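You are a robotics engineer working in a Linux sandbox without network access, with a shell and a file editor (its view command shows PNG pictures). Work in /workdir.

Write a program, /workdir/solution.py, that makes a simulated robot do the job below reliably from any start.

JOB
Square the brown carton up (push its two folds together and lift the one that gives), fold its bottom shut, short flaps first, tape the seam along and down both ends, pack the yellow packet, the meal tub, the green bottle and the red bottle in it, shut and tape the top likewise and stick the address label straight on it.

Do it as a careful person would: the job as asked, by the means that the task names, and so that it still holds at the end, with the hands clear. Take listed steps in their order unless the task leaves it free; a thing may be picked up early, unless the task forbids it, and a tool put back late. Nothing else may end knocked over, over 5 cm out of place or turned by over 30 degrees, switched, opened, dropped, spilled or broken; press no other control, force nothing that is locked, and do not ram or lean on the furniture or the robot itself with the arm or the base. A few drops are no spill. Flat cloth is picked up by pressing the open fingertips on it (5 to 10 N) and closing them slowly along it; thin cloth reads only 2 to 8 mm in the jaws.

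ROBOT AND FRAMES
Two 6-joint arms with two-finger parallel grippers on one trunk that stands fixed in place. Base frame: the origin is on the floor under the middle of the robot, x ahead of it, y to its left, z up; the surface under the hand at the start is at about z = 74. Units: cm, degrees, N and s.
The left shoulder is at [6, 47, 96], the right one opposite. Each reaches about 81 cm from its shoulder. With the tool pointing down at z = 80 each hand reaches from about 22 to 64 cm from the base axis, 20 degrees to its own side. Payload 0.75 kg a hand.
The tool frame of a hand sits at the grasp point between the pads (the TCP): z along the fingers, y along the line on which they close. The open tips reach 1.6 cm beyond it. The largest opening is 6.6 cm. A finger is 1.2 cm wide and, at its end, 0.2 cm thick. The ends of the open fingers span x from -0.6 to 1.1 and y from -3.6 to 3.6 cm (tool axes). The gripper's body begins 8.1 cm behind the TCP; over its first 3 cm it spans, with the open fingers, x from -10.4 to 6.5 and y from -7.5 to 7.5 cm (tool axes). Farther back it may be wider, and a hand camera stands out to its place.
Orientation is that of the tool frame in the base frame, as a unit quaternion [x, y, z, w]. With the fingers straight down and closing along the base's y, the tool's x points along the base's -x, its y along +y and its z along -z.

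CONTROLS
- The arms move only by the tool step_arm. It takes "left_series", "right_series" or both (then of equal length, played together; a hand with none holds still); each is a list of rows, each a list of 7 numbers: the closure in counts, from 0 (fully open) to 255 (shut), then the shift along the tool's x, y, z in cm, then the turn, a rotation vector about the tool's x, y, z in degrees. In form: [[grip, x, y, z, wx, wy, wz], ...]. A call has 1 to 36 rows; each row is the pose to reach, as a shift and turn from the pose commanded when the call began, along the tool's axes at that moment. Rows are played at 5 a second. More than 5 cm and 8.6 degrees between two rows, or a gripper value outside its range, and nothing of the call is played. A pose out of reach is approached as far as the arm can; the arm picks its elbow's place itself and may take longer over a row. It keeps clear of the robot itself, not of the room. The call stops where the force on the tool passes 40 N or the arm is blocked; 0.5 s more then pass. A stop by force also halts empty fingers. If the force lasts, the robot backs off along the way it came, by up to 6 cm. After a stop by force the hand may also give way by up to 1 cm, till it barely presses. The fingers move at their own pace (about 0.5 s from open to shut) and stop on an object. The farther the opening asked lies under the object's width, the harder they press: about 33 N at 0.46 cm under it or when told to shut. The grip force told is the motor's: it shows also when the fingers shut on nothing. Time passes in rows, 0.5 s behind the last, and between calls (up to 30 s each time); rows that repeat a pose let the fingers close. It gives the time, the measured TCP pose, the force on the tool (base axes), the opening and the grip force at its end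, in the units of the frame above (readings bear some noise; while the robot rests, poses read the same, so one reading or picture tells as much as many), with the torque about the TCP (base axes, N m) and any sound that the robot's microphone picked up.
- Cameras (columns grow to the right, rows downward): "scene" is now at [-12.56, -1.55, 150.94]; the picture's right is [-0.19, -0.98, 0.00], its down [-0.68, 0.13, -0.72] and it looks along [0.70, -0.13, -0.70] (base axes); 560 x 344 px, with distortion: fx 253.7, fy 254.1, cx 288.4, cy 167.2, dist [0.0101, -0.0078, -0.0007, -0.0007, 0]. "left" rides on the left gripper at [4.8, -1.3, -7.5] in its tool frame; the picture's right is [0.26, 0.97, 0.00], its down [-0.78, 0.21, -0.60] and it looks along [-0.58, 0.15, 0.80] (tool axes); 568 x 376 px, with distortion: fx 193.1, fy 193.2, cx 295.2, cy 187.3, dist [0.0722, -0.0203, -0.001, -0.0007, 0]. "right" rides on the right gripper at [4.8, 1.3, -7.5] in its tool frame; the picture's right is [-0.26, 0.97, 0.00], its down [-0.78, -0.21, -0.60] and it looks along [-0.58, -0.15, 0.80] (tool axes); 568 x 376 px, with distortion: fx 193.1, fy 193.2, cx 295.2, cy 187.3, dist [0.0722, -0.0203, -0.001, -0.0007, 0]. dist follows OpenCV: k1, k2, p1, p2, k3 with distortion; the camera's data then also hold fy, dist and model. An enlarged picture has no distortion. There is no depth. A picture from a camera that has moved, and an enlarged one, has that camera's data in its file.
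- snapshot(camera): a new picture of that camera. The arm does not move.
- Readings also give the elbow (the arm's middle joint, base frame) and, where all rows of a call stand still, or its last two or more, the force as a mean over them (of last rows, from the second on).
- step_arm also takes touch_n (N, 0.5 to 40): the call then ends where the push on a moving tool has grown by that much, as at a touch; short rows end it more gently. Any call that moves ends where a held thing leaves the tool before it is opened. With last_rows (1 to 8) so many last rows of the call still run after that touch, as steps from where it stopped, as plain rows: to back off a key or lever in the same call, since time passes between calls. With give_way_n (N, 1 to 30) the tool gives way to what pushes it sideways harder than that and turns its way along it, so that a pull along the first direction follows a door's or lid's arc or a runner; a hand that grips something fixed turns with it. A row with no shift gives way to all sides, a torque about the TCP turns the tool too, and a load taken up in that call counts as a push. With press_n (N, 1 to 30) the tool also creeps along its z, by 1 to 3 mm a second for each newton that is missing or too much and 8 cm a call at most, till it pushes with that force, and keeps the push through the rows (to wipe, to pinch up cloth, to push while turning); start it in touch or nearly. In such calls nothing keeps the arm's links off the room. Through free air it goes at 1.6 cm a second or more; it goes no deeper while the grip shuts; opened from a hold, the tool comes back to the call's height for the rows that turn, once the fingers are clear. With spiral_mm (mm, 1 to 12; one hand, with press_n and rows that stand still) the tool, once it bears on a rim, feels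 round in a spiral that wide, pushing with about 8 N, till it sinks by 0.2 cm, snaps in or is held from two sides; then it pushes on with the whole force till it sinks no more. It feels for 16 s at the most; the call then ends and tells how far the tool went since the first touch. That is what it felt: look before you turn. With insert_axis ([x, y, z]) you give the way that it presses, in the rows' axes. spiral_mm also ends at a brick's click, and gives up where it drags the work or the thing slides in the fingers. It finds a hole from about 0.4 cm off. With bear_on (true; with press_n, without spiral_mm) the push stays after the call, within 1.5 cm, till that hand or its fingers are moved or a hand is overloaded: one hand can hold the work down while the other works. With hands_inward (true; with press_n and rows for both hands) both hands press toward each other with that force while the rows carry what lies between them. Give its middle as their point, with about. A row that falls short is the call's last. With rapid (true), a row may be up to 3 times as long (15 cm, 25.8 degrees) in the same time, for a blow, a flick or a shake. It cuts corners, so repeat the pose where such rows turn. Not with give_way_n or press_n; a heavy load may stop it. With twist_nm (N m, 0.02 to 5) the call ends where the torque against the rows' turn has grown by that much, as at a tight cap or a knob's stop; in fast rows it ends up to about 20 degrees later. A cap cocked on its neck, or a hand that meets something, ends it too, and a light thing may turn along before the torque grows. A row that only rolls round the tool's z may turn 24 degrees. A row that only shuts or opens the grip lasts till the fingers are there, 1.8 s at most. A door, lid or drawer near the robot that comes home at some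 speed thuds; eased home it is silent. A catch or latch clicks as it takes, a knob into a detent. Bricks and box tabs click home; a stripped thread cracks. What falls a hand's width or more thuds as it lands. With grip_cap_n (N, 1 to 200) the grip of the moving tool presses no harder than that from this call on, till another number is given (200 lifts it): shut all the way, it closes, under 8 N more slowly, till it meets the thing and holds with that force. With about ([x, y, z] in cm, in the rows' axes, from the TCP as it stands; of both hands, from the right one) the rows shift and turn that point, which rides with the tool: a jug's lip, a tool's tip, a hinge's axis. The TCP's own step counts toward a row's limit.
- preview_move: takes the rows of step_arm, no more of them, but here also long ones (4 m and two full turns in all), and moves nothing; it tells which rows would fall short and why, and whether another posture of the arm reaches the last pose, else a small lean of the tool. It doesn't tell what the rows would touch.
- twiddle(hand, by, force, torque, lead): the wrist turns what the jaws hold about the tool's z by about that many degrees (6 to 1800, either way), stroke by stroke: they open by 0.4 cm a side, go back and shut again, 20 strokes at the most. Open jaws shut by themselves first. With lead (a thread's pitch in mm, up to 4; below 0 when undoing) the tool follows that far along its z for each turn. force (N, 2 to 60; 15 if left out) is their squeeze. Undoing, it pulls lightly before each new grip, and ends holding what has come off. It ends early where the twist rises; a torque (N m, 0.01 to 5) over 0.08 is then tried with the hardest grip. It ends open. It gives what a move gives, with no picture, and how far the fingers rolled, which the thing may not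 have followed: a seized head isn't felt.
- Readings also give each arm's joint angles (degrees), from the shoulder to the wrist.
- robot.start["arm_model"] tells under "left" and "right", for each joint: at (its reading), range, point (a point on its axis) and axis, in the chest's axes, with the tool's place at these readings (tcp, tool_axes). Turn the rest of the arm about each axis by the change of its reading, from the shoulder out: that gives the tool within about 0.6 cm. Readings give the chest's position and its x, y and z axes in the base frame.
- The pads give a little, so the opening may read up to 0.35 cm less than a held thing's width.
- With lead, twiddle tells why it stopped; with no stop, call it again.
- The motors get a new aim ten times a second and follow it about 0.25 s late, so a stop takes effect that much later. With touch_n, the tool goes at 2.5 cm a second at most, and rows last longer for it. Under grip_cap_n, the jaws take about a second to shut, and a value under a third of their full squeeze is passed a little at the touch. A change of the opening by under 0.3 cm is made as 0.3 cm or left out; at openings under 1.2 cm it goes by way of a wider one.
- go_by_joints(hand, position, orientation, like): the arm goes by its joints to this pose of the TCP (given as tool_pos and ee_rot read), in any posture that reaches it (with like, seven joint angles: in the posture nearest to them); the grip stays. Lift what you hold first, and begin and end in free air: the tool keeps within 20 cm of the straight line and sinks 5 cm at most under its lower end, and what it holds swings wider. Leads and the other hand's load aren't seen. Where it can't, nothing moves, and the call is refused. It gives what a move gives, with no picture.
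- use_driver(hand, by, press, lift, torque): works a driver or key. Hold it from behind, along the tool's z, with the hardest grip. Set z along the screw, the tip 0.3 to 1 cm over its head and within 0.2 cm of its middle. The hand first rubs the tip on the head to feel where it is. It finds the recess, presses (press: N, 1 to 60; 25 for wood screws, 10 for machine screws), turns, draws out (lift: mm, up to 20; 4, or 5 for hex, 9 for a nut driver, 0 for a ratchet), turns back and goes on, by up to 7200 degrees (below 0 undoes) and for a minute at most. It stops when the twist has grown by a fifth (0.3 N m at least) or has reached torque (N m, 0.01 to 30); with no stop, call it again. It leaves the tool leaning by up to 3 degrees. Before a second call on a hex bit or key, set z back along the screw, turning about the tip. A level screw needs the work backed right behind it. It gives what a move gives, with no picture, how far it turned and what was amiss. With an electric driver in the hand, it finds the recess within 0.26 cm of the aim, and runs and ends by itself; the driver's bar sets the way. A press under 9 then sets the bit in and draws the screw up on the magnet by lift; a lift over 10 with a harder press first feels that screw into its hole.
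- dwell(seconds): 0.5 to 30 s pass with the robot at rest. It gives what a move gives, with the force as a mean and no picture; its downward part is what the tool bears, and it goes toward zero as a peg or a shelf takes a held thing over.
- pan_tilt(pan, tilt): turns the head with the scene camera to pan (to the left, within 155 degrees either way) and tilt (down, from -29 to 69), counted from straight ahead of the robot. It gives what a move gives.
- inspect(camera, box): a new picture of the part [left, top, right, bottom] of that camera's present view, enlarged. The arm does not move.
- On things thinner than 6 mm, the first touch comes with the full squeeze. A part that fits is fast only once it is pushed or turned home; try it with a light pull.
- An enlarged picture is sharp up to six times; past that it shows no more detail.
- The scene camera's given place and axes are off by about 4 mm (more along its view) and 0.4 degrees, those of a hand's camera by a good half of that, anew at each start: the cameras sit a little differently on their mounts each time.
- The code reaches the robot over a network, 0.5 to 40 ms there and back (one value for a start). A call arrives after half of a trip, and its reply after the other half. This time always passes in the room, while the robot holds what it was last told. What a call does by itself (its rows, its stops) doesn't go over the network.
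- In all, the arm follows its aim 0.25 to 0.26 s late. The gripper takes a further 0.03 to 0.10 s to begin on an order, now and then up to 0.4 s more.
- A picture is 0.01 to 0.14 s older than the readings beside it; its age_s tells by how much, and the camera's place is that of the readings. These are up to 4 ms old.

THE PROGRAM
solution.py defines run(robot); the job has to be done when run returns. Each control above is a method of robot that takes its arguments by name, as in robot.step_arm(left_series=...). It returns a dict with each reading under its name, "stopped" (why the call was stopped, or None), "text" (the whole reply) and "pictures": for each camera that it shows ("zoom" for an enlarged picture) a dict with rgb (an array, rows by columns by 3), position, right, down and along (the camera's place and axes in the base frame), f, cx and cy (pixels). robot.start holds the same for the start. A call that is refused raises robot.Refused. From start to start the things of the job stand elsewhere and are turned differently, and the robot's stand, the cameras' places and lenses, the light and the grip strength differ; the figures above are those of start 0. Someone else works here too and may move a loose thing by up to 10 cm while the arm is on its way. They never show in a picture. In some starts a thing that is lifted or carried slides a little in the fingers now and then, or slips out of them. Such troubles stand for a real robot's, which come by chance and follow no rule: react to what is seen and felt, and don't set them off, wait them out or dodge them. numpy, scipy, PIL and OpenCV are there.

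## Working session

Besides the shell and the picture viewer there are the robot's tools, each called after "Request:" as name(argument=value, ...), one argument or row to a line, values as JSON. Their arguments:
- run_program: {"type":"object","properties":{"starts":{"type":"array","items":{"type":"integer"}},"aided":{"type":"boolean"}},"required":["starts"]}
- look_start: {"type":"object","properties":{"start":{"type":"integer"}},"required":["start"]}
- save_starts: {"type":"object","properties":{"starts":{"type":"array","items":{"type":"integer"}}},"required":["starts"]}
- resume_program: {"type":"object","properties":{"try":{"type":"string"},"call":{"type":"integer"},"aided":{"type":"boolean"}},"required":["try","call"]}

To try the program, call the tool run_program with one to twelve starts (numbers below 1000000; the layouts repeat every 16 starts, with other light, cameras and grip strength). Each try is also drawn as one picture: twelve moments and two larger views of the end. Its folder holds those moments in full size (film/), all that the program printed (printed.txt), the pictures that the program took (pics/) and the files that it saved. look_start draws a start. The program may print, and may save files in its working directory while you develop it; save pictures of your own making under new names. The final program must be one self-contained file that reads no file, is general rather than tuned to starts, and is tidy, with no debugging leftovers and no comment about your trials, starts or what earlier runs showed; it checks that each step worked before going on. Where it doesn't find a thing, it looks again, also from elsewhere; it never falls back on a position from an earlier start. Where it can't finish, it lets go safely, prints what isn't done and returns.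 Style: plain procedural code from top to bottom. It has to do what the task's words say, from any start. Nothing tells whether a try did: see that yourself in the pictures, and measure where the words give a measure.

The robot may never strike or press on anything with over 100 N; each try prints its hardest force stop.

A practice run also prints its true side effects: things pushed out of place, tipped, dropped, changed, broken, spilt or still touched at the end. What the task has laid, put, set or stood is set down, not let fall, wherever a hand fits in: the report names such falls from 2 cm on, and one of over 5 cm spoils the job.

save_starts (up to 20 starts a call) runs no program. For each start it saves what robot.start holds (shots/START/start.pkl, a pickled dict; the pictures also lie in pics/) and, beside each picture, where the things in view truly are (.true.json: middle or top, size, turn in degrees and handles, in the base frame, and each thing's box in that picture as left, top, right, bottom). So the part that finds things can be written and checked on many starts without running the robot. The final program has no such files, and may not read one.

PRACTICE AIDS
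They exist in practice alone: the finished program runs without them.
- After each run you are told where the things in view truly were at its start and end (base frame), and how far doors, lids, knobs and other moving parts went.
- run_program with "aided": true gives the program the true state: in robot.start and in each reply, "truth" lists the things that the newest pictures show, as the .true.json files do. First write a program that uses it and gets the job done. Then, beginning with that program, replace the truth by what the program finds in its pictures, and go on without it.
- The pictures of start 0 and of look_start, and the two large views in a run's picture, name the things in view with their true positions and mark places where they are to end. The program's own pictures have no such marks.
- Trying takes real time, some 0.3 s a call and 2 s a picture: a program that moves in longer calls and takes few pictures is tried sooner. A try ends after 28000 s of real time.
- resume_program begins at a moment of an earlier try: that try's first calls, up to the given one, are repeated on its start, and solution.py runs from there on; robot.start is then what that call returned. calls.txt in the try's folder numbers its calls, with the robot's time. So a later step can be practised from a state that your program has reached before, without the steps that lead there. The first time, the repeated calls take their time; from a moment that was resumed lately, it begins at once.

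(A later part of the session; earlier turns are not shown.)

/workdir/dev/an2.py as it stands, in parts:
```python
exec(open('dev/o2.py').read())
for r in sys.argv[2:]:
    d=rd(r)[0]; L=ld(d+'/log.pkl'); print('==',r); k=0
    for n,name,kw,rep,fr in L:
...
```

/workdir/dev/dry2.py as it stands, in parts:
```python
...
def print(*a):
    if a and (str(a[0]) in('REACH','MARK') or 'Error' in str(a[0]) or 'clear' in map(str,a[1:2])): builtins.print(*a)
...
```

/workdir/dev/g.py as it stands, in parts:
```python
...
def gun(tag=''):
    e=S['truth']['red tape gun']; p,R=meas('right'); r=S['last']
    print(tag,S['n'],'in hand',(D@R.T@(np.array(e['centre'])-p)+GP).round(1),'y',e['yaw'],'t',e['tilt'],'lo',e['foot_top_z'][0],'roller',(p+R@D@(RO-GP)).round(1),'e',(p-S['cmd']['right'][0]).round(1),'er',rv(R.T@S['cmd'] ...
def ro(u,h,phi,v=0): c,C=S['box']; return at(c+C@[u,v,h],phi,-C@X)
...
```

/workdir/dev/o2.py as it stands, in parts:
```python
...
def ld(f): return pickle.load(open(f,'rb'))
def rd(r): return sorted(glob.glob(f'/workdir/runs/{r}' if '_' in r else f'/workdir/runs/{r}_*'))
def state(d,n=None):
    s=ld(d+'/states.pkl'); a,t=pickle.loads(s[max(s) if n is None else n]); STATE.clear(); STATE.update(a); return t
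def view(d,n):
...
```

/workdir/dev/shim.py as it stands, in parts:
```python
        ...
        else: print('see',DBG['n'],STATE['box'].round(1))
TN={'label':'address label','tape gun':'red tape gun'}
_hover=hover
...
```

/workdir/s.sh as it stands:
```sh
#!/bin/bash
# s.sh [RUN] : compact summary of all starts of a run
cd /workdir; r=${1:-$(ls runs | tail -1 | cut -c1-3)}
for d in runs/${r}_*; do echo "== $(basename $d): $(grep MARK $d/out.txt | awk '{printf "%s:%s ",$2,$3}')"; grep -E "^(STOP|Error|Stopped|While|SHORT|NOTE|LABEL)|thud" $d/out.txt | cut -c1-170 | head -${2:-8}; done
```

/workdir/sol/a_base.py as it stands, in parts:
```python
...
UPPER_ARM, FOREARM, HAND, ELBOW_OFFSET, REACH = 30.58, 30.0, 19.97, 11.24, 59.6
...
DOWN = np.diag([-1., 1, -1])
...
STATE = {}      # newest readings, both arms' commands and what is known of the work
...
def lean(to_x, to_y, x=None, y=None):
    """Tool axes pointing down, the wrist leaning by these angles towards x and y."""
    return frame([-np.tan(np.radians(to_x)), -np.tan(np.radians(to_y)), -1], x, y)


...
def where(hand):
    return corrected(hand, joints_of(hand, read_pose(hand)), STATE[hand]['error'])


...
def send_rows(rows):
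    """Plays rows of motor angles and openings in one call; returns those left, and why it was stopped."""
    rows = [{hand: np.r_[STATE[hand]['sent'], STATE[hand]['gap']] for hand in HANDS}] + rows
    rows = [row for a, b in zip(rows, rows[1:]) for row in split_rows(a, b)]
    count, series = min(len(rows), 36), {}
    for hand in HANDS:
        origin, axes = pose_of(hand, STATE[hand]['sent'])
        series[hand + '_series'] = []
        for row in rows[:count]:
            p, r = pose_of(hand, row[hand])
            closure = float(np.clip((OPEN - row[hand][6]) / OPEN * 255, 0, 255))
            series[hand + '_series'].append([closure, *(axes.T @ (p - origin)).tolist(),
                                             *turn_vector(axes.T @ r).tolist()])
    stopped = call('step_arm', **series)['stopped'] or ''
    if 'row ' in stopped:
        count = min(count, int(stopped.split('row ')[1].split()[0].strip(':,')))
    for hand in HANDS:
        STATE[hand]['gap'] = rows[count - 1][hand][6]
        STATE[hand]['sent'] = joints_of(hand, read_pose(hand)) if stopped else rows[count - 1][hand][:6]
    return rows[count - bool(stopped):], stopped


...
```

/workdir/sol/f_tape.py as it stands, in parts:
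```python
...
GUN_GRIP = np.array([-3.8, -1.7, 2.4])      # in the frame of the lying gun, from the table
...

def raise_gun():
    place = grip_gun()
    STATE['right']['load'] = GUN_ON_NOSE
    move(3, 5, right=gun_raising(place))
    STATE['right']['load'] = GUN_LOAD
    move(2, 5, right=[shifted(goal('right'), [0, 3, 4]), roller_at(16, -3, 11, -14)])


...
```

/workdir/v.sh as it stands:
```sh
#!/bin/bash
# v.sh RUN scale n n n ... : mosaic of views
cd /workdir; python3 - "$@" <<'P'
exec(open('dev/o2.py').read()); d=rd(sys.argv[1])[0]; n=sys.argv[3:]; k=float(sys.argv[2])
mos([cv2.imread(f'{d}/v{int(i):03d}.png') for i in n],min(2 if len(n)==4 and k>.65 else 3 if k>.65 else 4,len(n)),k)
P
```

```bash
cd /workdir && ./s.sh
```

```text
== 074_start12: calibrate:44 slide_gun:59 square:96 erect_carton:108 creased:128 shut:167 gun:178 taped:205 FAILED:206 
SHORT 98 ['erect_carton:847', 'stand_up:810', 'send_rows:221']  row 4 (row 4: the arm would meet the robot's body; short by 0.8 cm and 0.0 degrees)
SHORT 99 ['erect_carton:847', 'stand_up:811', 'settle:286', 'send_rows:221']  row 1 (row 1: the arm would meet the robot's body; short by 0.8 cm and 0.0 degrees)
Stopped: the tape does not cover the seam. Not done: shutting and taping the bottom, turning the carton over, packing, shutting and taping the top, sticking the label on.
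== 074_start14: calibrate:44 slide_gun:59 square:96 erect_carton:108 creased:128 shut:168 gun:179 FAILED:185 
SHORT 98 ['erect_carton:847', 'stand_up:810', 'send_rows:221']  row 4 (row 4: the arm would meet the robot's body; short by 2.1 cm and 0.0 degrees)
SHORT 99 ['erect_carton:847', 'stand_up:811', 'settle:286', 'send_rows:221']  row 1 (row 1: the arm would meet the robot's body; short by 1.8 cm and 0.0 degrees)
STOP 163 ['seal:1100', 'shut_flaps:939', 'send_rows:221'] row 1 (left hand): the force on the tool passed its limit at 40 N (the readings
Stopped: the tape did not stick. Not done: shutting and taping the bottom, turning the carton over, packing, shutting and taping the top, sticking the label on.
== 074_start4: calibrate:44 slide_gun:59 square:96 erect_carton:108 creased:128 shut:167 gun:178 taped:205 seal:206 turn_over:220 spread:237 packed:325 pack:339 creased:359 shut:398 gun:409 taped:436 seal:437 stick_label:463 
NOTE label [-0.11  0.19  0.63  0.93] 0.7987738617628055
NOTE label [0.41 0.28 0.14 1.  ] 0.9401023364334181
LABEL [0.2 3.6 0. ] 0 0
== 074_start8: calibrate:44 slide_gun:60 square:97 erect_carton:109 creased:129 shut:168 gun:179 taped:206 seal:207 turn_over:221 spread:238 packed:319 pack:334 creased:354 shut:393 gun:403 taped:430 seal:431 stick_label:457 
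SHORT 99 ['erect_carton:847', 'stand_up:810', 'send_rows:221']  row 4 (row 4: the arm would meet the robot's body; short by 1.2 cm and 0.0 degrees)
SHORT 100 ['erect_carton:847', 'stand_up:811', 'settle:286', 'send_rows:221']  row 1 (row 1: the arm would meet the robot's body; short by 1.0 cm and 0.0 degrees)
NOTE label [0.18 0.32 1.36 0.89] 0.8286936235059468
NOTE label [-0.12  0.19  0.03  1.  ] 0.9884148379868074
LABEL [-0.3  3.4  0. ] 0 0
== 074_start9: calibrate:44 slide_gun:59 square:96 erect_carton:108 creased:127 shut:166 gun:177 FAILED:190 
Stopped: the tape parted too early. Not done: shutting and taping the bottom, turning the carton over, packing, shutting and taping the top, sticking the label on.
STOP 192 ['let_go:1428', 'lay_gun:1020', 'send_rows:221'] row 26 (right hand): the force on the tool passed its limit at 40 N (the readin
STOP 193 ['let_go:1428', 'lay_gun:1020', 'send_rows:221'] row 1 (right hand): the force on the tool passed its limit at 40 N (the reading
```

```bash
cd /workdir && cat > o.sh <<'P'
#!/bin/bash
# o.sh RUN_startN from to : lines of out.txt between two patterns
cd /workdir; sed -n "/$2/,/$3/{p;/$3/q}" runs/$1/out.txt | sed 's/  */ /g; s/\[ /[/g; s/ \]/]/g; s/\. / /g; s/\.\]/]/g' | grep -v "^HEARD.*rip$\|^REACH" | cut -c1-${4:-150}
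P
chmod +x o.sh; ./o.sh 074_start12 "MARK gun" Stopped; ./o.sh 074_start9 "^held" Stopped; ./o.sh 074_start14 "MARK erect" "MARK shut"; ./v.sh 074_start12 1 206
```

```text
MARK gun 178 356.9
(12.5, -3.3, 11, -5.5, 0) 180 rol [9.7 -0.4 -3.7] phi 3 inh [-0.1 0.5 -0] t 95 box [-0.1 0.1 0] F [15 4 -5] T -0.74 g 2.39 rip
(12.5, 0.5, 11, -5.5, 2) 181 rol [9.4 0 0.4] phi 2 inh [-0.1 0.6 0] t 95 box [-0.1 0.1 0] F [5 0 -10] T -0.61 g 2.41 rip
(10.5, 2.2, 11, -2, 0) 182 rol [9.3 0.2 2.2] phi 8 inh [0.4 -0.3 0.1] t 94 box [-0.1 0.2 -0.2] F [14 5 -2] T 0.15 g 2.19 
(3, 1.7, 11, -1, -10) 183 rol [3 -0.3 2.1] phi 10 inh [0.3 -0.2 0.1] t 94 box [-0.1 0.2 -0.2] F [8 3 8] T -0.12 g 2.19 rip, rip, rip
(-3, 1.7, 12, -1, -10) 186 rol [-3.2 0 2] phi 11 inh [0.2 -0.2 0.4] t 91 box [-0.1 0.1 0] F [6 3 5] T 0.04 g 2.19 rip
(-9, 1.7, 14, -1, -10) 187 rol [-9.3 -0.2 1.9] phi 13 inh [0.2 -0.2 0.3] t 91 box [-0.1 0.2 -0.2] F [7 4 6] T -0.07 g 2.19 rip, rip
(-13.5, 1.7, 18, -1, -9) 188 rol [-14.6 -0.7 0.2] phi 14 inh [0.1 -0.2 0.4] t 87 box [-0.1 0.2 0] F [6 5 -5] T 0.17 g 2.19 
(-14, -1.6, 54, 0, -2) 189 rol [-14.1 0.5 -1.5] phi 53 inh [0.1 0.1 0.4] t 89 box [-0.1 0.2 0] F [1 1 0] T 0.3 g 2.19 
(-12.5, -1.6, 54, 6, -1) 190 rol [-10.7 -0.1 0.5] phi 62 inh [0.4 -0.8 0.7] t 91 box [-0.1 0.2 0] F [-6 -6 -2] T 0.79 g 2.39 rip
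(-12.5, -3.9, 54, 6, -2) 191 rol [-10.5 0 -1.9] phi 61 inh [0.4 -0.8 0.7] t 91 box [-0.1 0.2 0] F [-2 2 1] T 0.53 g 2.41 
HEARD 192 snap
(-12.5, -3.9, 38, 6, -1) 192 rol [-9.6 0.1 -2.3] phi 48 inh [0.5 -1.1 0.7] t 90 box [-0.1 0.2 0] F [-5 0 -10] T 0.66 g 2.49 snap
laid 200 rol [20.2 -63.1 -14.9] phi 90 inh [0.3 0.2 0.2] t 2 box [-0.1 0.4 -0.2] F [2 -1 0] T -0.01 g 2.19 
see [43.2 -8.8 -1.6 1.4][90 84 90 84] err[0.2 0 0.4] 205 ton [43.4, -1.2, 86.9] y178 t90
MARK taped 205 420.5
tint [1.2 1.2 1.3 1.3 1.3 1.3 1.3 1.3 1.3 1.3 1.3 0.9 0 -0]
Stopped: the tape does not cover the seam Not done: shutting and taping the bottom, turning the carton over, packing, shutting and taping the top, sti
held 162 l [35.5 -8 94] e[-0.6 -0.3 0.4] F[1 -6 17] g6.56 r [43.5 -11.2 94.5] e[-0.1 0.2 0.5] F[4 0 17] g5.02
 162 bb=90 bt=4 fb=90 lb=90 lw=87 rb=90 ton [42.9, -0.6, 86.9] y177 t90
see [41.8 -8.3 -3 2.4][90 90 90 86] err[-0.4 -0 -0] 166 bb=90 bt=3 fb=90 lb=90 lw=87 rb=90 ton [42.9, -0.6, 86.9] y177 t90
MARK shut 166 332.4
hover 170 tape gun [48.1 -65.2 -8.1] err [-0.6 0] 0
MARK gun 177 354.4
(12.5, -3.3, 11, -5.5, 0) 179 rol [9.7 -0.2 -3.6] phi 3 inh [0.8 1.2 -1.7] t 90 box [0.4 0.1 0] F [12 3 -7] T -0.88 g 2.33 rip
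(12.5, 0.5, 11, -5.5, 2) 180 rol [9.6 -0.3 0.3] phi 3 inh [0.8 1.3 -1.7] t 90 box [0.4 0.1 0] F [5 0 -9] T -0.79 g 2.33 rip, rip
(10.5, 2.2, 11, -2, 0) 181 rol [10 -0.2 2.3] phi 9 inh [1.1 1 -1.7] t 90 box [0.4 0.1 0] F [14 6 -2] T -0.34 g 2.24 
(3, 1.7, 11, -1, -10) 182 rol [5.1 -2.2 -0.7] phi 11 inh [0.6 2.4 -1.8] t 89 box [0.3 0.1 0] F [18 4 -5] T -1.18 g 2.75 rip, rip
HEARD 183 snap
(-3, 1.7, 12, -1, -10) 185 rol [-1.6 -0.4 -0.6] phi 11 inh [1.8 1.4 -1.9] t 90 box [-12.5 1.8 7] F [16 6 -7] T -0.74 g 2.35 
(-9, 1.7, 14, -1, -10) 186 rol [-7.6 0 -0.2] phi 13 inh [1.7 2.4 -2] t 90 box [-13.1 2.1 5] F [14 5 -6] T -1.02 g 2.62 rip
(-13.5, 1.7, 18, -1, -9) 187 rol [-12.1 0.5 1.3] phi 17 inh [1.4 3 -2.1] t 93 box [-13.1 2.1 5] F [11 3 1] T -1.03 g 2.86 rip
(-14, -1.6, 54, 0, -2) 188 rol [-14 2.1 0.3] phi 56 inh [2.7 1.6 -1.3] t 90 box [-13.1 2.1 5] F [0 2 6] T -0.85 g 2.38 rip, rip
(-12.5, -1.6, 54, 6, -1) 189 rol [-9.9 -0 1.6] phi 63 inh [3.1 0.8 -1.3] t 90 box [-13.1 2.1 5] F [-2 -5 -1] T -0.05 g 2.22 
(-12.5, -3.9, 54, 6, -2) 190 rol [-9.7 0.4 -0.3] phi 64 inh [2.7 1.5 -1.3] t 90 box [-13.1 2.1 5] F [-1 2 6] T -0.84 g 2.38 
Stopped: the tape parted too early Not done: shutting and taping the bottom, turning the carton over, packing, shutting and taping the top, sticking t
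MARK erect_carton 108 239.6
see [44.3 -10.8 -6.3 -2][2 1 1 2] err[-0.2 0.1 0.7] 118 ton [45.6, -3.3, 86.9] y173 t90
see [44 -9.9 -2.8 -0][5 8 20 0] err[-0.2 0.2 1.2] 128 ton [44.9, -2.5, 86.9] y176 t90
MARK creased 128 278.1
95 131 l [37.1 -3.8 93.2] e[0.4 0 0.6] F[1 -2 7] g6.6 r [50.6 -8.9 95.6] e[-0 -0.5 2.6] F[5 3 7] g0.0
 131 ft=2 lb=68 lw=87 rb=96 ton [45.3, -2.3, 86.9] y176 t90
see [44.2 -10.2 -4.1 1.5][90 7 86 -1] err[-0.2 0.1 0] 133 lb=72 lw=88 rb=97
48 135 l [35.7 -4.3 95.5] e[-1.4 -1.9 2.9] F[-6 12 18] g1.0 r [50.4 -9.8 96.1] e[-0.1 -0.4 3.1] F[2 2 6] g0.0
 135 fb=19 lb=73 lw=92 rb=101
see [48 -11.9 7.4 -0][90 45 86 -1] err[4.7 -1.3 7.4] 137 bt=-8 fb=20 lb=74 lw=92 rb=101 ton [42.9, -3.0, 89.4] y-180 t99
see [49.1 -10.5 9.6 5.4][90 47 90 90] err[4.8 -0.7 6.6] 150 fb=29 lb=80 lw=92 rb=101 ton [43.5, -2.2, 88.9] y-177 t97
see [43.9 -12.5 -10.6 -6.9][90 11 90 90] err[-0.2 -2.1 -12.6] 155 bb=-3 bt=5 fb=13 lb=74 lw=90 rb=81 ton [43.6, -2.8, 87.1] y-178 t91
STOP 163 ['seal:1100', 'shut_flaps:939', 'send_rows:221'] row 1 (left hand): the force on the tool passed its limit at 40 N (the readings
held 164 l [38.6 -10.7 98.5] e[0.4 0.4 4.9] F[4 -1 39] g6.6 r [50.5 -12.7 94.8] e[0.3 1.4 0.9] F[3 -3 24] g4.81
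 164 bb=-2 fb=12 lb=73 lw=90 rb=79 ton [43.7, -2.3, 86.9] y-178 t90
see [43.7 -11.6 -7.2 -9.4][90 90 82 90] err[-0.3 -1.6 -9.2] 168 fb=12 lb=74 lw=90 rb=80 ton [43.6, -2.3, 86.9] y-178 t90
MARK shut 168 332.7
```

View /workdir/pics/m.png

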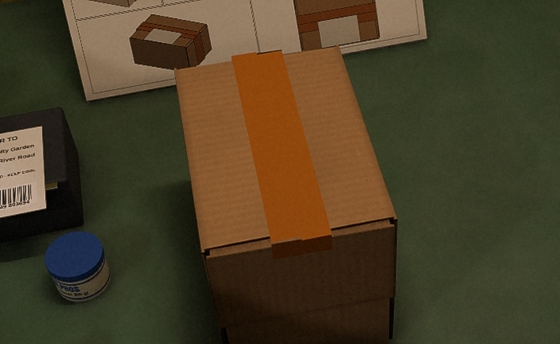

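```bash
cd /workdir && cat > dev/an3.py <<'P'
exec(open('dev/o2.py').read())
for r in sys.argv[1:]:
  for d in rd(r):
    L=ld(d+'/log.pkl'); S=ld(d+'/states.pkl'); o=[]
    for n,name,kw,rep,fr in L:
        if not any('raise_gun' in f for f in fr) or name!='step_arm' or rep['right_finger_gap']>3: continue
        a,T=pickle.loads(S[n]); STATE.update(a); e=T['red tape gun']; p,R=where('right'); G=R@(DOWN if r>='072' else lean(-10,0,x=-X)).T
        o.append(f"{n}{(G.T@(np.array(e['centre'])-p)+GUN_GRIP-[0,0,2.9]).round(1)}t{e['tilt']} g{rep['right_finger_gap']} f{rep['right_gripper_force']:.0f}"+'old'*(n>e['n']))
    print(d[-11:],' | '.join(o).replace('  ',' ').replace('[ ','['))
P
python3 dev/an3.py 067 071_start1 071_start5 074; grep -h "hover.*tape" runs/074_start{9,12}/out.txt
```

```text
/067_start0 390[-0.2 0.2 0.2]t2 g2.19 f33 | 391[-0.1 0.  0.2]t92 g2.19 f33 | 392[0. 0.3 0.2]t93 g2.19 f33
/071_start1 168[0.4 -0.  0.3]t0 g2.21 f32 | 169[0.4 0.4 -0.3]t91 g2.18 f33 | 170[0.2 0.4 -0.3]t92 g2.18 f33
/071_start5 169[0.3 0. -0.1]t0 g2.2 f33 | 170[0.2 0.4 -0.5]t91 g2.18 f33 | 171[-0.3 0.5 -0.4]t92 g2.18 f33 | 409[0.5 -0.  0. ]t0 g2.18 f33 | 410[0.4 0.4 -0.3]t92 g2.18 f33 | 411[-0.1 0.6 -0.2]t92 g2.18 f33
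074_start12 176[-0.2 0.1 0.3]t0 g2.2 f23 | 177[-0.1 -0.1 -0.1]t93 g2.19 f22 | 178[0.1 -0.2 0. ]t95 g2.19 f23
074_start14 177[0.3 -0.1 0.2]t0 g2.2 f30 | 178[0.4 0.4 -0.3]t92 g2.18 f31 | 179[0.1 0.3 -0.3]t93 g2.18 f31
/074_start4 176[-0.1 -0.  0.1]t0 g2.2 f30 | 177[-0.1 0. -0.2]t91 g2.2 f30 | 178[0.1 0. -0.2]t92 g2.2 f30 | 407[0. 0.1 0.4]t0 g2.2 f30 | 408[0.1 0.1 -0. ]t92 g2.2 f30 | 409[0.3 -0.1 0. ]t94 g2.17 f30
/074_start8 177[-0.2 0.2 0.1]t0 g2.21 f34 | 178[-0.1 0.1 -0.4]t92 g2.18 f33 | 179[-0.2 0.1 -0.3]t93 g2.18 f33 | 401[-0.2 0.1 -0.1]t0 g2.21 f33 | 402[-0.2 0.2 -0.5]t92 g2.18 f33 | 403[-0.3 0. -0.5]t93 g2.18 f33
/074_start9 175[0.9 0.3 0.3]t0 g2.2 f33 | 176[1.1 0.4 -1.7]t92 g2.18 f33 | 177[1.  0.4 -1.7]t90 g2.18 f33
hover 48 tape gun [ 53.1 -42.1  35.7] err [-0.7 -0. ] 1
hover 170 tape gun [ 48.1 -65.2  -8.1] err [-0.6  0. ] 0
hover 48 tape gun [ 46.6 -41.9  10.6] err [0.2 0.2] 1
hover 171 tape gun [ 48.4 -65.3  -8. ] err [ 0.4 -0. ] -1
hover 216 tape gun [ 49.  -65.8  -7.9] err [ 0.6 -0. ] -1
```

```bash
cd /workdir && ls runs/074_start9/pics | grep right | tr '\n' ' '; python3 - <<'P'
exec(open('dev/o2.py').read())
ims=[cv2.resize(cv2.imread(f'runs/{r}/v{n}.png')[0:230,150:430],None,fx=1.6,fy=1.6,interpolation=cv2.INTER_CUBIC) for r,n in (('074_start14',133),('074_start14',137),('074_start4',133))]
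cv2.imwrite('pics/m.png',(255*(np.hstack(ims)/255)**.6).astype('u1'))
P
```

```text
000_right.json 000_right.png 033_right.json 033_right.png 036_right.json 036_right.png 038_right.json 038_right.png 041_right.json 041_right.png 043_right.json 043_right.png 046_right.json 046_right.png 048_right.json 048_right.png 051_right.json 051_right.png 053_right.json 053_right.png 059_right.json 059_right.png 200_right.json 200_right.png 
```

View /workdir/pics/m.png

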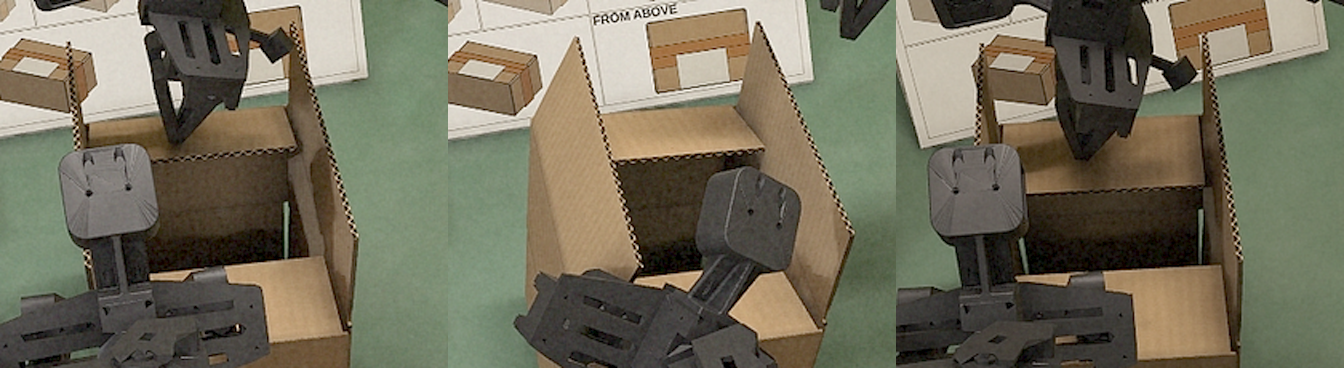

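```bash
cd /workdir && ls && wc -l sol/*.py && cat sol/a_base.py sol/b_cal.py
```

```text
dev
ed.py
l.sh
last.sh
mk.py
mk2.py
mos.py
o.sh
out.txt
pics
runs
s.sh
shots
sol
solution.py
start0
survey.py
v.sh
  334 sol/a_base.py
  144 sol/b_cal.py
  216 sol/c_see.py
  158 sol/d_carton.py
   94 sol/e_flaps.py
  165 sol/f_tape.py
  227 sol/g_pack.py
   81 sol/h_label.py
   37 sol/z_run.py
 1456 total
"""Erects the carton, tapes its bottom, packs it, tapes its top and labels it.

A pose is (position, rotation matrix) of a TCP, in cm, in the base frame as
corrected by calibrate(). Angles are in degrees, forces in N.
"""
import itertools

import cv2
import numpy as np
from scipy.spatial import cKDTree
from scipy.spatial.transform import Rotation

X, Y, Z = np.eye(3)
TABLE = 74.0
HANDS = ('left', 'right')
SHOULDER = {'left': np.array([6., 47, 96]), 'right': np.array([6., -47, 96])}
MIRROR = {'left': np.array([-1, 1, 1, -1, 1, -1]), 'right': np.ones(6)}
UPPER_ARM, FOREARM, HAND, ELBOW_OFFSET, REACH = 30.58, 30.0, 19.97, 11.24, 59.6
JOINT_MIN = np.array([-174, -103, 3, -174, 0, -174])
JOINT_MAX = np.array([174, 69.5, 177, 174, 125, 174])
COMPLIANCE = np.array([.55, .22, .25, .73, 1.55, 5.5]) / 100    # degrees per N cm
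FRICTION_LAG = np.array([.2, .5, .45, .1, .1, .25])
REST = np.array([-15, -20, 115, 0, 85, 0])
OPEN = 6.6
NO_LOAD = (0, (0, 0, 0))    # a held thing's weight, and its middle in the tool frame
DOWN = np.diag([-1., 1, -1])

ROBOT = []      # the robot, while run() runs
STATE = {}      # newest readings, both arms' commands and what is known of the work


def require(condition, what):
    """Gives the job up unless the condition holds."""
    if not condition:
        raise RuntimeError(what)


# ---------------------------------------------------------------- geometry

def norm(v):
    return np.linalg.norm(v, axis=-1)


def unit(v):
    v = np.asarray(v, float)
    return v / norm(v)[..., None]


def turn(vector):
    return cv2.Rodrigues(np.radians(np.asarray(vector, float)))[0]


def turn_vector(matrix):
    return Rotation.from_matrix(matrix).as_rotvec(degrees=True)


def wrap(angle, period=360):
    return (angle + period / 2) % period - period / 2


def frame(z, x=None, y=None):
    """Tool axes with the fingers along z and the x or y axis as near as can be to the given one."""
    z = unit(z)
    x = np.cross(y, z) if x is None else np.asarray(x, float)
    x = unit(x - z * (x @ z))
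    return np.c_[x, np.cross(z, x), z]


def lean(to_x, to_y, x=None, y=None):
    """Tool axes pointing down, the wrist leaning by these angles towards x and y."""
    return frame([-np.tan(np.radians(to_x)), -np.tan(np.radians(to_y)), -1], x, y)


def tip_at(point, axes):
    return np.asarray(point, float) - axes @ [.25, 0, 1.6], axes


def shifted(pose, shift):
    return pose[0] + shift, pose[1]


def raised(pose, height):
    return shifted(pose, height * Z)


def backed(pose, distance):
    return shifted(pose, -distance * pose[1][:, 2])


def swung(pose, pivot, vector):
    rotation = turn(vector)
    return pivot + rotation @ (pose[0] - pivot), rotation @ pose[1]


def placed(points, pose):
    return pose[0] + np.asarray(points, float) @ pose[1].T


def arm_chain(hand, q):
    """The six joint axes, a point on each, and the tool pose."""
    waist = turn(q[0] * Z)
    fore = waist @ turn((q[1] + q[2]) * Y)
    rolled = fore @ turn(q[3] * Z)
    tool = rolled @ turn(q[4] * Y) @ turn(q[5] * Z)
    shoulder = SHOULDER[hand]
    elbow = shoulder + UPPER_ARM * waist @ turn((q[1] + ELBOW_OFFSET) * Y)[:, 2]
    wrist = elbow + FOREARM * fore[:, 2]
    axes = np.array([Z, waist[:, 1], waist[:, 1], fore[:, 2], rolled[:, 1], tool[:, 2]])
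    points = np.array([shoulder, shoulder, elbow, wrist, wrist, wrist])
    return axes, points, (wrist + HAND * tool[:, 2], tool)


def pose_of(hand, q):
    return arm_chain(hand, q)[2]


def joints_of(hand, pose):
    """Joint angles for a pose; the arm is stretched towards a pose that is too far."""
    wrist = pose[0] - HAND * pose[1][:, 2] - SHOULDER[hand]
    span = min(norm(wrist), UPPER_ARM + FOREARM - .15)
    slope = np.degrees(np.arctan2(norm(wrist[:2]), wrist[2]))
    spare = (UPPER_ARM ** 2 - FOREARM ** 2) / span
    upper = slope - np.degrees(np.arccos((span + spare) / (2 * UPPER_ARM))) - ELBOW_OFFSET
    fore = slope + np.degrees(np.arccos((span - spare) / (2 * FOREARM)))
    waist = np.degrees(np.arctan2(wrist[1], wrist[0]))
    m = (turn(waist * Z) @ turn(fore * Y)).T @ pose[1]
    bend = [np.arctan2(m[1, 2], m[0, 2]), np.arccos(np.clip(m[2, 2], -1, 1)), np.arctan2(m[2, 1], -m[2, 0])]
    return np.r_[waist, upper, fore - upper, np.degrees(bend)]


def within_reach(hand, pose):
    """The pose, leant towards the shoulder as far as the arm needs to reach it."""
    home, back = SHOULDER[hand] - pose[0], -pose[1][:, 2]
    widest = np.arccos(np.clip((home @ home + HAND ** 2 - REACH ** 2) / (2 * HAND * norm(home)), -1, 1))
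    excess = np.degrees(np.arccos(np.clip(unit(home) @ back, -1, 1)) - widest)
    return swung(pose, pose[0], excess * unit(np.cross(back, home))) if excess > 0 else pose


def reach_margin(hand, pose):
    """Degrees left to the nearest joint limit, to a straight elbow or to a straight wrist."""
    q = joints_of(hand, pose)
    return min((q - JOINT_MIN).min(), (JOINT_MAX - q).min(), q[2] - 30, q[4] - 15)


# ---------------------------------------------------------------- motion

def call(name, **arguments):
    reply = getattr(ROBOT[0], name)(**arguments)
    if 'left_tool_pos' in reply:
        STATE['read'] = {key: value for key, value in reply.items() if key != 'pictures'}
    STATE['heard'] += str(reply.get('heard') or '')
    return reply


def read_pose(hand):
    read = STATE['read']
    return np.array(read[hand + '_tool_pos']), Rotation.from_quat(read[hand + '_ee_rot']).as_matrix()


def corrected(hand, q, error):
    """True tool pose for motor angles q, given the joints' zero errors and the shoulder's shift."""
    return shifted(pose_of(hand, q + error[:6]), error[6:9])


def where(hand):
    return corrected(hand, joints_of(hand, read_pose(hand)), STATE[hand]['error'])


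def gap(hand):
    return STATE['read'][hand + '_finger_gap']


def goal(hand):
    return STATE[hand]['goal']


def push(hand, force=(0, 0, 0), lever=(0, 0, 0)):
    """From the next move on the soft arm exerts this force, at the lever's end from the TCP."""
    STATE[hand]['wrench'] = np.r_[force, np.cross(lever, force)]


def motor_angles(hand, pose):
    """What to command so that the tool, under its load, truly gets to the pose."""
    arm = STATE[hand]
    q = joints_of(hand, within_reach(hand, shifted(pose, arm['trim'] - arm['error'][6:9])))
    axes, points, _ = arm_chain(hand, q)
    torque = np.cross(axes, pose[0] - points) @ arm['wrench'][:3] + axes @ arm['wrench'][3:]
    torque += np.cross(axes, placed(arm['load'][1], pose) - points) @ Z * arm['load'][0]
    q = q - arm['error'][:6] + COMPLIANCE * torque
    arm['lead'] = np.clip(arm['lead'] + q - arm['motors'], -FRICTION_LAG, FRICTION_LAG)
    arm['motors'] = q
    return np.clip(q + arm['lead'], JOINT_MIN, JOINT_MAX)


def rows_between(hand, a, b):
    (p, r), (s, t) = pose_of(hand, a), pose_of(hand, b)
    return max(norm(s - p) / 4.4, norm(turn_vector(r.T @ t)) / 7.6, abs(b - a)[:6].max() / 14)


def split_rows(a, b):
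    """Rows of motor angles from a to b, each short enough for the robot."""
    if max(rows_between(hand, a[hand], b[hand]) for hand in a) <= 1.1:
        return [b]
    middle = {hand: (a[hand] + b[hand]) / 2 for hand in a}
    return split_rows(a, middle) + split_rows(middle, b)


def send_rows(rows):
    """Plays rows of motor angles and openings in one call; returns those left, and why it was stopped."""
    rows = [{hand: np.r_[STATE[hand]['sent'], STATE[hand]['gap']] for hand in HANDS}] + rows
    rows = [row for a, b in zip(rows, rows[1:]) for row in split_rows(a, b)]
    count, series = min(len(rows), 36), {}
    for hand in HANDS:
        origin, axes = pose_of(hand, STATE[hand]['sent'])
        series[hand + '_series'] = []
        for row in rows[:count]:
            p, r = pose_of(hand, row[hand])
            closure = float(np.clip((OPEN - row[hand][6]) / OPEN * 255, 0, 255))
            series[hand + '_series'].append([closure, *(axes.T @ (p - origin)).tolist(),
                                             *turn_vector(axes.T @ r).tolist()])
    stopped = call('step_arm', **series)['stopped'] or ''
    if 'row ' in stopped:
        count = min(count, int(stopped.split('row ')[1].split()[0].strip(':,')))
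    for hand in HANDS:
        STATE[hand]['gap'] = rows[count - 1][hand][6]
        STATE[hand]['sent'] = joints_of(hand, read_pose(hand)) if stopped else rows[count - 1][hand][:6]
    return rows[count - bool(stopped):], stopped


def play(paths):
    """Plays equally long lists of (position, axes, opening); tells whether they ran to their end."""
    moving = list(paths)
    count = len(paths[moving[0]])
    paths = {hand: paths.get(hand, [goal(hand) + (STATE[hand]['gap'],)] * count) for hand in HANDS}
    rows = [{hand: np.r_[motor_angles(hand, path[k]), path[k][2]] for hand, path in paths.items()}
            for k in range(count)]
    stops = 0
    while rows and stops < 2:
        rows, stopped = send_rows(rows)
        stops += .25 if 'left the tool' in stopped else bool(stopped)
    for hand in moving:
        STATE[hand].update(dict(goal=where(hand), trim=np.zeros(3)) if rows else dict(goal=paths[hand][-1][:2]))
    return not rows


def between(hand, a, b, shares):
    """Poses on the line from a to b; wide turns go the way that the wrist's joints allow."""
    qa, qb = joints_of(hand, a), joints_of(hand, b)
    vector = turn_vector(a[1].T @ b[1])
    wide = norm(vector) > 30 and abs(qb - qa)[3:].max() > 45
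    return [(a[0] + (b[0] - a[0]) * t,
             pose_of(hand, qa + (qb - qa) * t)[1] if wide and t < 1 else a[1] @ turn(vector * t),
             a[2] + (b[2] - a[2]) * t) for t in shares]


def move(step=4., swing=7., wait=0, **ways):
    """Moves one or both hands through poses (each may carry an opening), step cm and swing degrees a row."""
    ways = {hand: way if isinstance(way, list) else [way] for hand, way in ways.items()}
    paths = {hand: [goal(hand) + (STATE[hand]['gap'],)] for hand in ways}
    for k in range(max(map(len, ways.values()))):
        legs, count = {}, 1
        for hand, way in ways.items():
            start = paths[hand][-1]
            legs[hand] = start, (way[min(k, len(way) - 1)] + start[2:])[:3]
            rough = between(hand, *legs[hand], np.linspace(0, 1, 5))
            angle = sum(norm(turn_vector(a[1].T @ b[1])) for a, b in zip(rough, rough[1:]))
            count = max(count, int(np.ceil(max(norm(rough[-1][0] - start[0]) / step, angle / swing))))
        for hand in ways:
            paths[hand] += between(hand, *legs[hand], np.arange(1, count + 1) / count)
    return play({hand: path[1:] + path[-1:] * wait for hand, path in paths.items()})


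def grip(**gaps):
    return move(wait=3, **{hand: goal(hand) + (opening,) for hand, opening in gaps.items()})


def correct(hand, axes=(1, 1, 1), limit=1.5, point=(0, 0, 0)):
    """Trims the coming moves by what a point of the tool now lags behind its goal."""
    lag = (placed(point, goal(hand)) - placed(point, where(hand))) * axes
    STATE[hand]['trim'] = np.clip(STATE[hand]['trim'] + .8 * lag, -limit, limit)
    return norm(lag)


def settle(hand):
    if correct(hand) > .25:
        move(**{hand: goal(hand)})


def relax(*hands):
    for hand in hands:
        STATE[hand]['trim'] = np.zeros(3)
        push(hand)


def rest(*hands):
    """Takes hands that are clear of the work out of the head camera's view."""
    relax(*hands)
    move(**{hand: pose_of(hand, REST * MIRROR[hand]) + (OPEN,) for hand in hands})


def travel(hand, pose, over=None):
    """Moves a free hand to the pose, crossing the table no lower than the given height."""
    over = STATE['clear'] if over is None else over
    relax(hand)
    way = [shifted(end, (over - end[0][2]) * Z) for end in (goal(hand), pose) if end[0][2] < over]
    far = norm((goal(hand)[0] - pose[0])[:2]) > 12
    require(move(wait=1, **{hand: (way if far else []) + [pose]}), 'an arm met something on its way')


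def withdraw(hand):
    travel(hand, shifted(goal(hand), max(STATE['clear'] - goal(hand)[0][2], 0) * Z))
    rest(hand)


def steer(steps, swing=5., down=.7):
    """Moves loaded hands through steps ({hand: pose}), making up for their lag after each."""
    for step in steps:
        move(1, swing, **step)
        for hand in step:
            correct(hand, limit=3)
            STATE[hand]['trim'][2] = np.clip(STATE[hand]['trim'][2], -down, 1.5)


def begin(robot):
    ROBOT[:] = [robot]
    STATE.clear()
    STATE.update(read=robot.start, heard='', taped=0, clear=TABLE + 14, scene_error=np.zeros(6))
    for hand in HANDS:
        q = joints_of(hand, read_pose(hand))
        STATE[hand] = dict(goal=read_pose(hand), gap=OPEN, sent=q, motors=q, lead=np.zeros(6),
                           error=np.zeros(15), load=NO_LOAD)
        relax(hand)


# ---------------------------------------------------------------- cameras and calibration

PAN, TILT = -15, 48
SURVEY = {
    'left': [[18, -12, 123, 41, 43, -128], [23, 3, 108, 63, 68, -97], [17, 21, 115, 89, 95, -16],
             [15, 38, 95, 81, 104, -20], [32, 42, 51, 56, 65, 117], [60, 45, 46, -7, 74, 55],
             [64, 37, 63, -24, 92, 10], [66, 37, 71, -76, 70, -52], [69, 26, 91, -71, 49, -124]],
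    'right': [[49, 39, 48, 17, 88, 72], [64, 47, 49, -32, 82, 100], [67, 40, 61, -29, 88, 49],
              [66, 44, 57, -60, 106, -72], [66, 32, 89, -81, 80, -102], [27, 20, 65, 16, 91, -95],
              [20, 5, 111, 35, 51, -93], [16, -6, 124, 81, 52, 3], [26, 7, 114, 88, 39, 78]]}
# Usual sizes of the errors: per arm its joint zeros, shoulder and camera mount; then the head camera.
ERROR_SIZES = np.array(([1.2, .5, .5, 3, 3, 3] + [.7] * 3 + [.15] * 6) * 2 + [.5] * 3 + [.35] * 3)


def camera_pose(view, error):
    if view['hand']:
        position, axes = corrected(view['hand'], view['joints'], error)
        return position + axes @ (view['mount'][0] + error[9:12]), axes @ turn(error[12:]) @ view['mount'][1]
    return view['mount'][0] + error[:3], turn(error[3:]) @ view['mount'][1]


def make_view(picture, hand=None):
    """A picture with its lens and its camera's corrected pose."""
    mount = np.array(picture['position']), np.c_[picture['right'], picture['down'], picture['along']]
    lens = np.array([[picture['f'], 0, picture['cx'] - .5],
                     [0, picture.get('fy', picture['f']), picture['cy'] - .5], [0, 0, 1]])
    view = dict(rgb=np.asarray(picture['rgb'], np.uint8), hand=hand, mount=mount, lens=lens,
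                dist=np.array(picture.get('dist', np.zeros(5)), float))
    if hand:
        tool = read_pose(hand)
        view.update(joints=joints_of(hand, tool), mount=(tool[1].T @ (mount[0] - tool[0]), tool[1].T @ mount[1]))
    view['pose'] = camera_pose(view, STATE[hand]['error'] if hand else STATE['scene_error'])
    return view


def snapshot(camera):
    view = make_view(call('snapshot', camera=camera)['pictures'][camera], camera if camera in HANDS else None)
    if camera == 'scene':
        STATE['head'] = dict(view, rgb=None, size=view['rgb'].shape[1::-1], pose=view['mount'])
    return view


def zoom(point, half_width):
    """Enlarged head picture of what lies within half_width cm of the point."""
    head = STATE['head']
    size = np.array(head['size'])
    depth = (np.asarray(point) - head['pose'][0]) @ head['pose'][1][:, 2]
    half = min(half_width * head['lens'][0, 0] / depth / size[0], .5) * size
    middle = np.clip(project(head, point), half, size - half)
    box = [int(v) for v in np.r_[middle - half, middle + half]]
    return make_view(call('inspect', camera='scene', box=box)['pictures']['zoom'])


def project(view, points):
    d = (np.asarray(points, float) - view['pose'][0]) @ view['pose'][1]
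    xy = d[..., :2] / np.maximum(d[..., 2:], .5)
    r2 = np.minimum((xy * xy).sum(-1, keepdims=True), 3.5)
    xy = xy * (1 + view['dist'][0] * r2 + view['dist'][1] * r2 * r2)
    skew = view['dist'][[3, 2]]
    xy = xy + 2 * xy * (xy @ skew)[..., None] + r2 * skew
    return xy * np.diag(view['lens'])[:2] + view['lens'][:2, 2]


def sight_lines(view, pixels):
    """Unit directions through pixels, in the camera's own axes."""
    xy = cv2.undistortPoints(np.array(pixels, float).reshape(-1, 1, 2), view['lens'], view['dist'])[:, 0]
    return unit(np.c_[xy, np.ones(len(xy))])


def common_features(views):
    """Spots that two views share: both views' numbers and both sight lines."""
    found = []
    for view in views:
        grey = 255 * (cv2.cvtColor(view['rgb'], cv2.COLOR_RGB2GRAY) / 255) ** .6
        spots, looks = cv2.SIFT_create(1200, contrastThreshold=.015).detectAndCompute(grey.astype(np.uint8), None)
        pixels = np.array([spot.pt for spot in spots]) - .25
        found.append((pixels, sight_lines(view, pixels), np.sqrt(looks / looks.sum(1, keepdims=True))))
    pairs = []
    for i, j in itertools.combinations(range(len(views)), 2):
        if not (views[i]['hand'] or views[j]['hand']):
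            continue
        unlike = 1 - found[i][2] @ found[j][2].T
        best, own = unlike.argmin(1), np.arange(len(unlike))
        first, second = np.partition(unlike, 1, axis=1)[:, :2].T
        on_fingers = norm(found[i][0] - found[j][0][best]) < 4
        k = own[(first < .64 * second) & (unlike.argmin(0)[best] == own) & ~on_fingers]
        pairs.append((np.full(len(k), i), np.full(len(k), j), found[i][1][k], found[j][1][best[k]]))
    return [np.concatenate(column) for column in zip(*pairs)]


def feature_lines(views, features, errors):
    """For each shared spot the first camera's place, the way to the second, and both sight lines."""
    parts = {'left': errors[:15], 'right': errors[15:30], None: errors[30:]}
    places, axes = map(np.array, zip(*[camera_pose(view, parts[view['hand']]) for view in views]))
    i, j, a, b = features
    return places[i], places[j] - places[i], np.einsum('nij,nj->ni', axes[i], a), np.einsum('nij,nj->ni', axes[j], b)


def feature_misses(views, features, errors):
    """By how many pixels the two sight lines of each spot miss each other."""
    _, way, a, b = feature_lines(views, features, errors)
    across_a, across_b = np.cross(way, a), np.cross(way, b)
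    return 193 * (across_a * b).sum(1) / np.sqrt((across_a ** 2 + across_b ** 2).sum(1))


def solve_errors(views):
    """The errors of arms and cameras that make the sight lines meet, and the flat carton lie on the table."""
    features = common_features(views)
    errors = np.zeros(len(ERROR_SIZES))
    for scale in (20, 14, 10, 7, 5, 4, 3, 2.5, 2, 1.6, 1.3, 1, 1):
        misses = feature_misses(views, features, errors)
        slopes = np.stack([feature_misses(views, features, errors + 1e-3 * e) - misses
                           for e in np.eye(len(errors))], 1) / 1e-3
        change = np.zeros(len(errors))
        for _ in range(8):
            weights = (scale + (misses + slopes @ change) ** 2 / scale) ** -2
            change = -np.linalg.solve(slopes.T * weights @ slopes + np.diag(ERROR_SIZES ** -2),
                                      slopes.T @ (weights * misses) + errors / ERROR_SIZES ** 2)
        errors += change
    place, way, a, b = feature_lines(views, features, errors)
    normal = np.cross(a, b)
    spots = place + a * ((np.cross(way, b) * normal).sum(1) / (norm(normal) ** 2 + 1e-9))[:, None]
    good = (abs(feature_misses(views, features, errors)) < 1) & (norm(normal) > .2)
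    heights = spots[good & (abs(spots - [48, -15, TABLE + 1]) < [16, 22, 2.5]).all(1), 2]
    require(len(heights) > 20, 'the cameras could not be calibrated')
    commonest = heights[(abs(heights - heights[:, None]) < .2).sum(1).argmax()]
    errors[[8, 23, 32]] += TABLE + 1.12 - np.median(heights[abs(heights - commonest) < .4])
    return errors


def calibrate():
    """Looks at the table from many postures to learn where hands and cameras truly are."""
    call('pan_tilt', pan=PAN, tilt=TILT)
    rest(*HANDS)
    views = [snapshot('scene'), zoom([48, -13, 75], 27), zoom([76, -10, 82], 30), zoom([50, 18, 77], 27)]
    for hand in HANDS:
        for q in SURVEY[hand]:
            move(wait=2, **{hand: pose_of(hand, q * MIRROR[hand])})
            views.append(snapshot(hand))
        rest(hand)
    errors = solve_errors(views)
    STATE['left']['error'], STATE['right']['error'], STATE['scene_error'] = np.split(errors, [15, 30])
```

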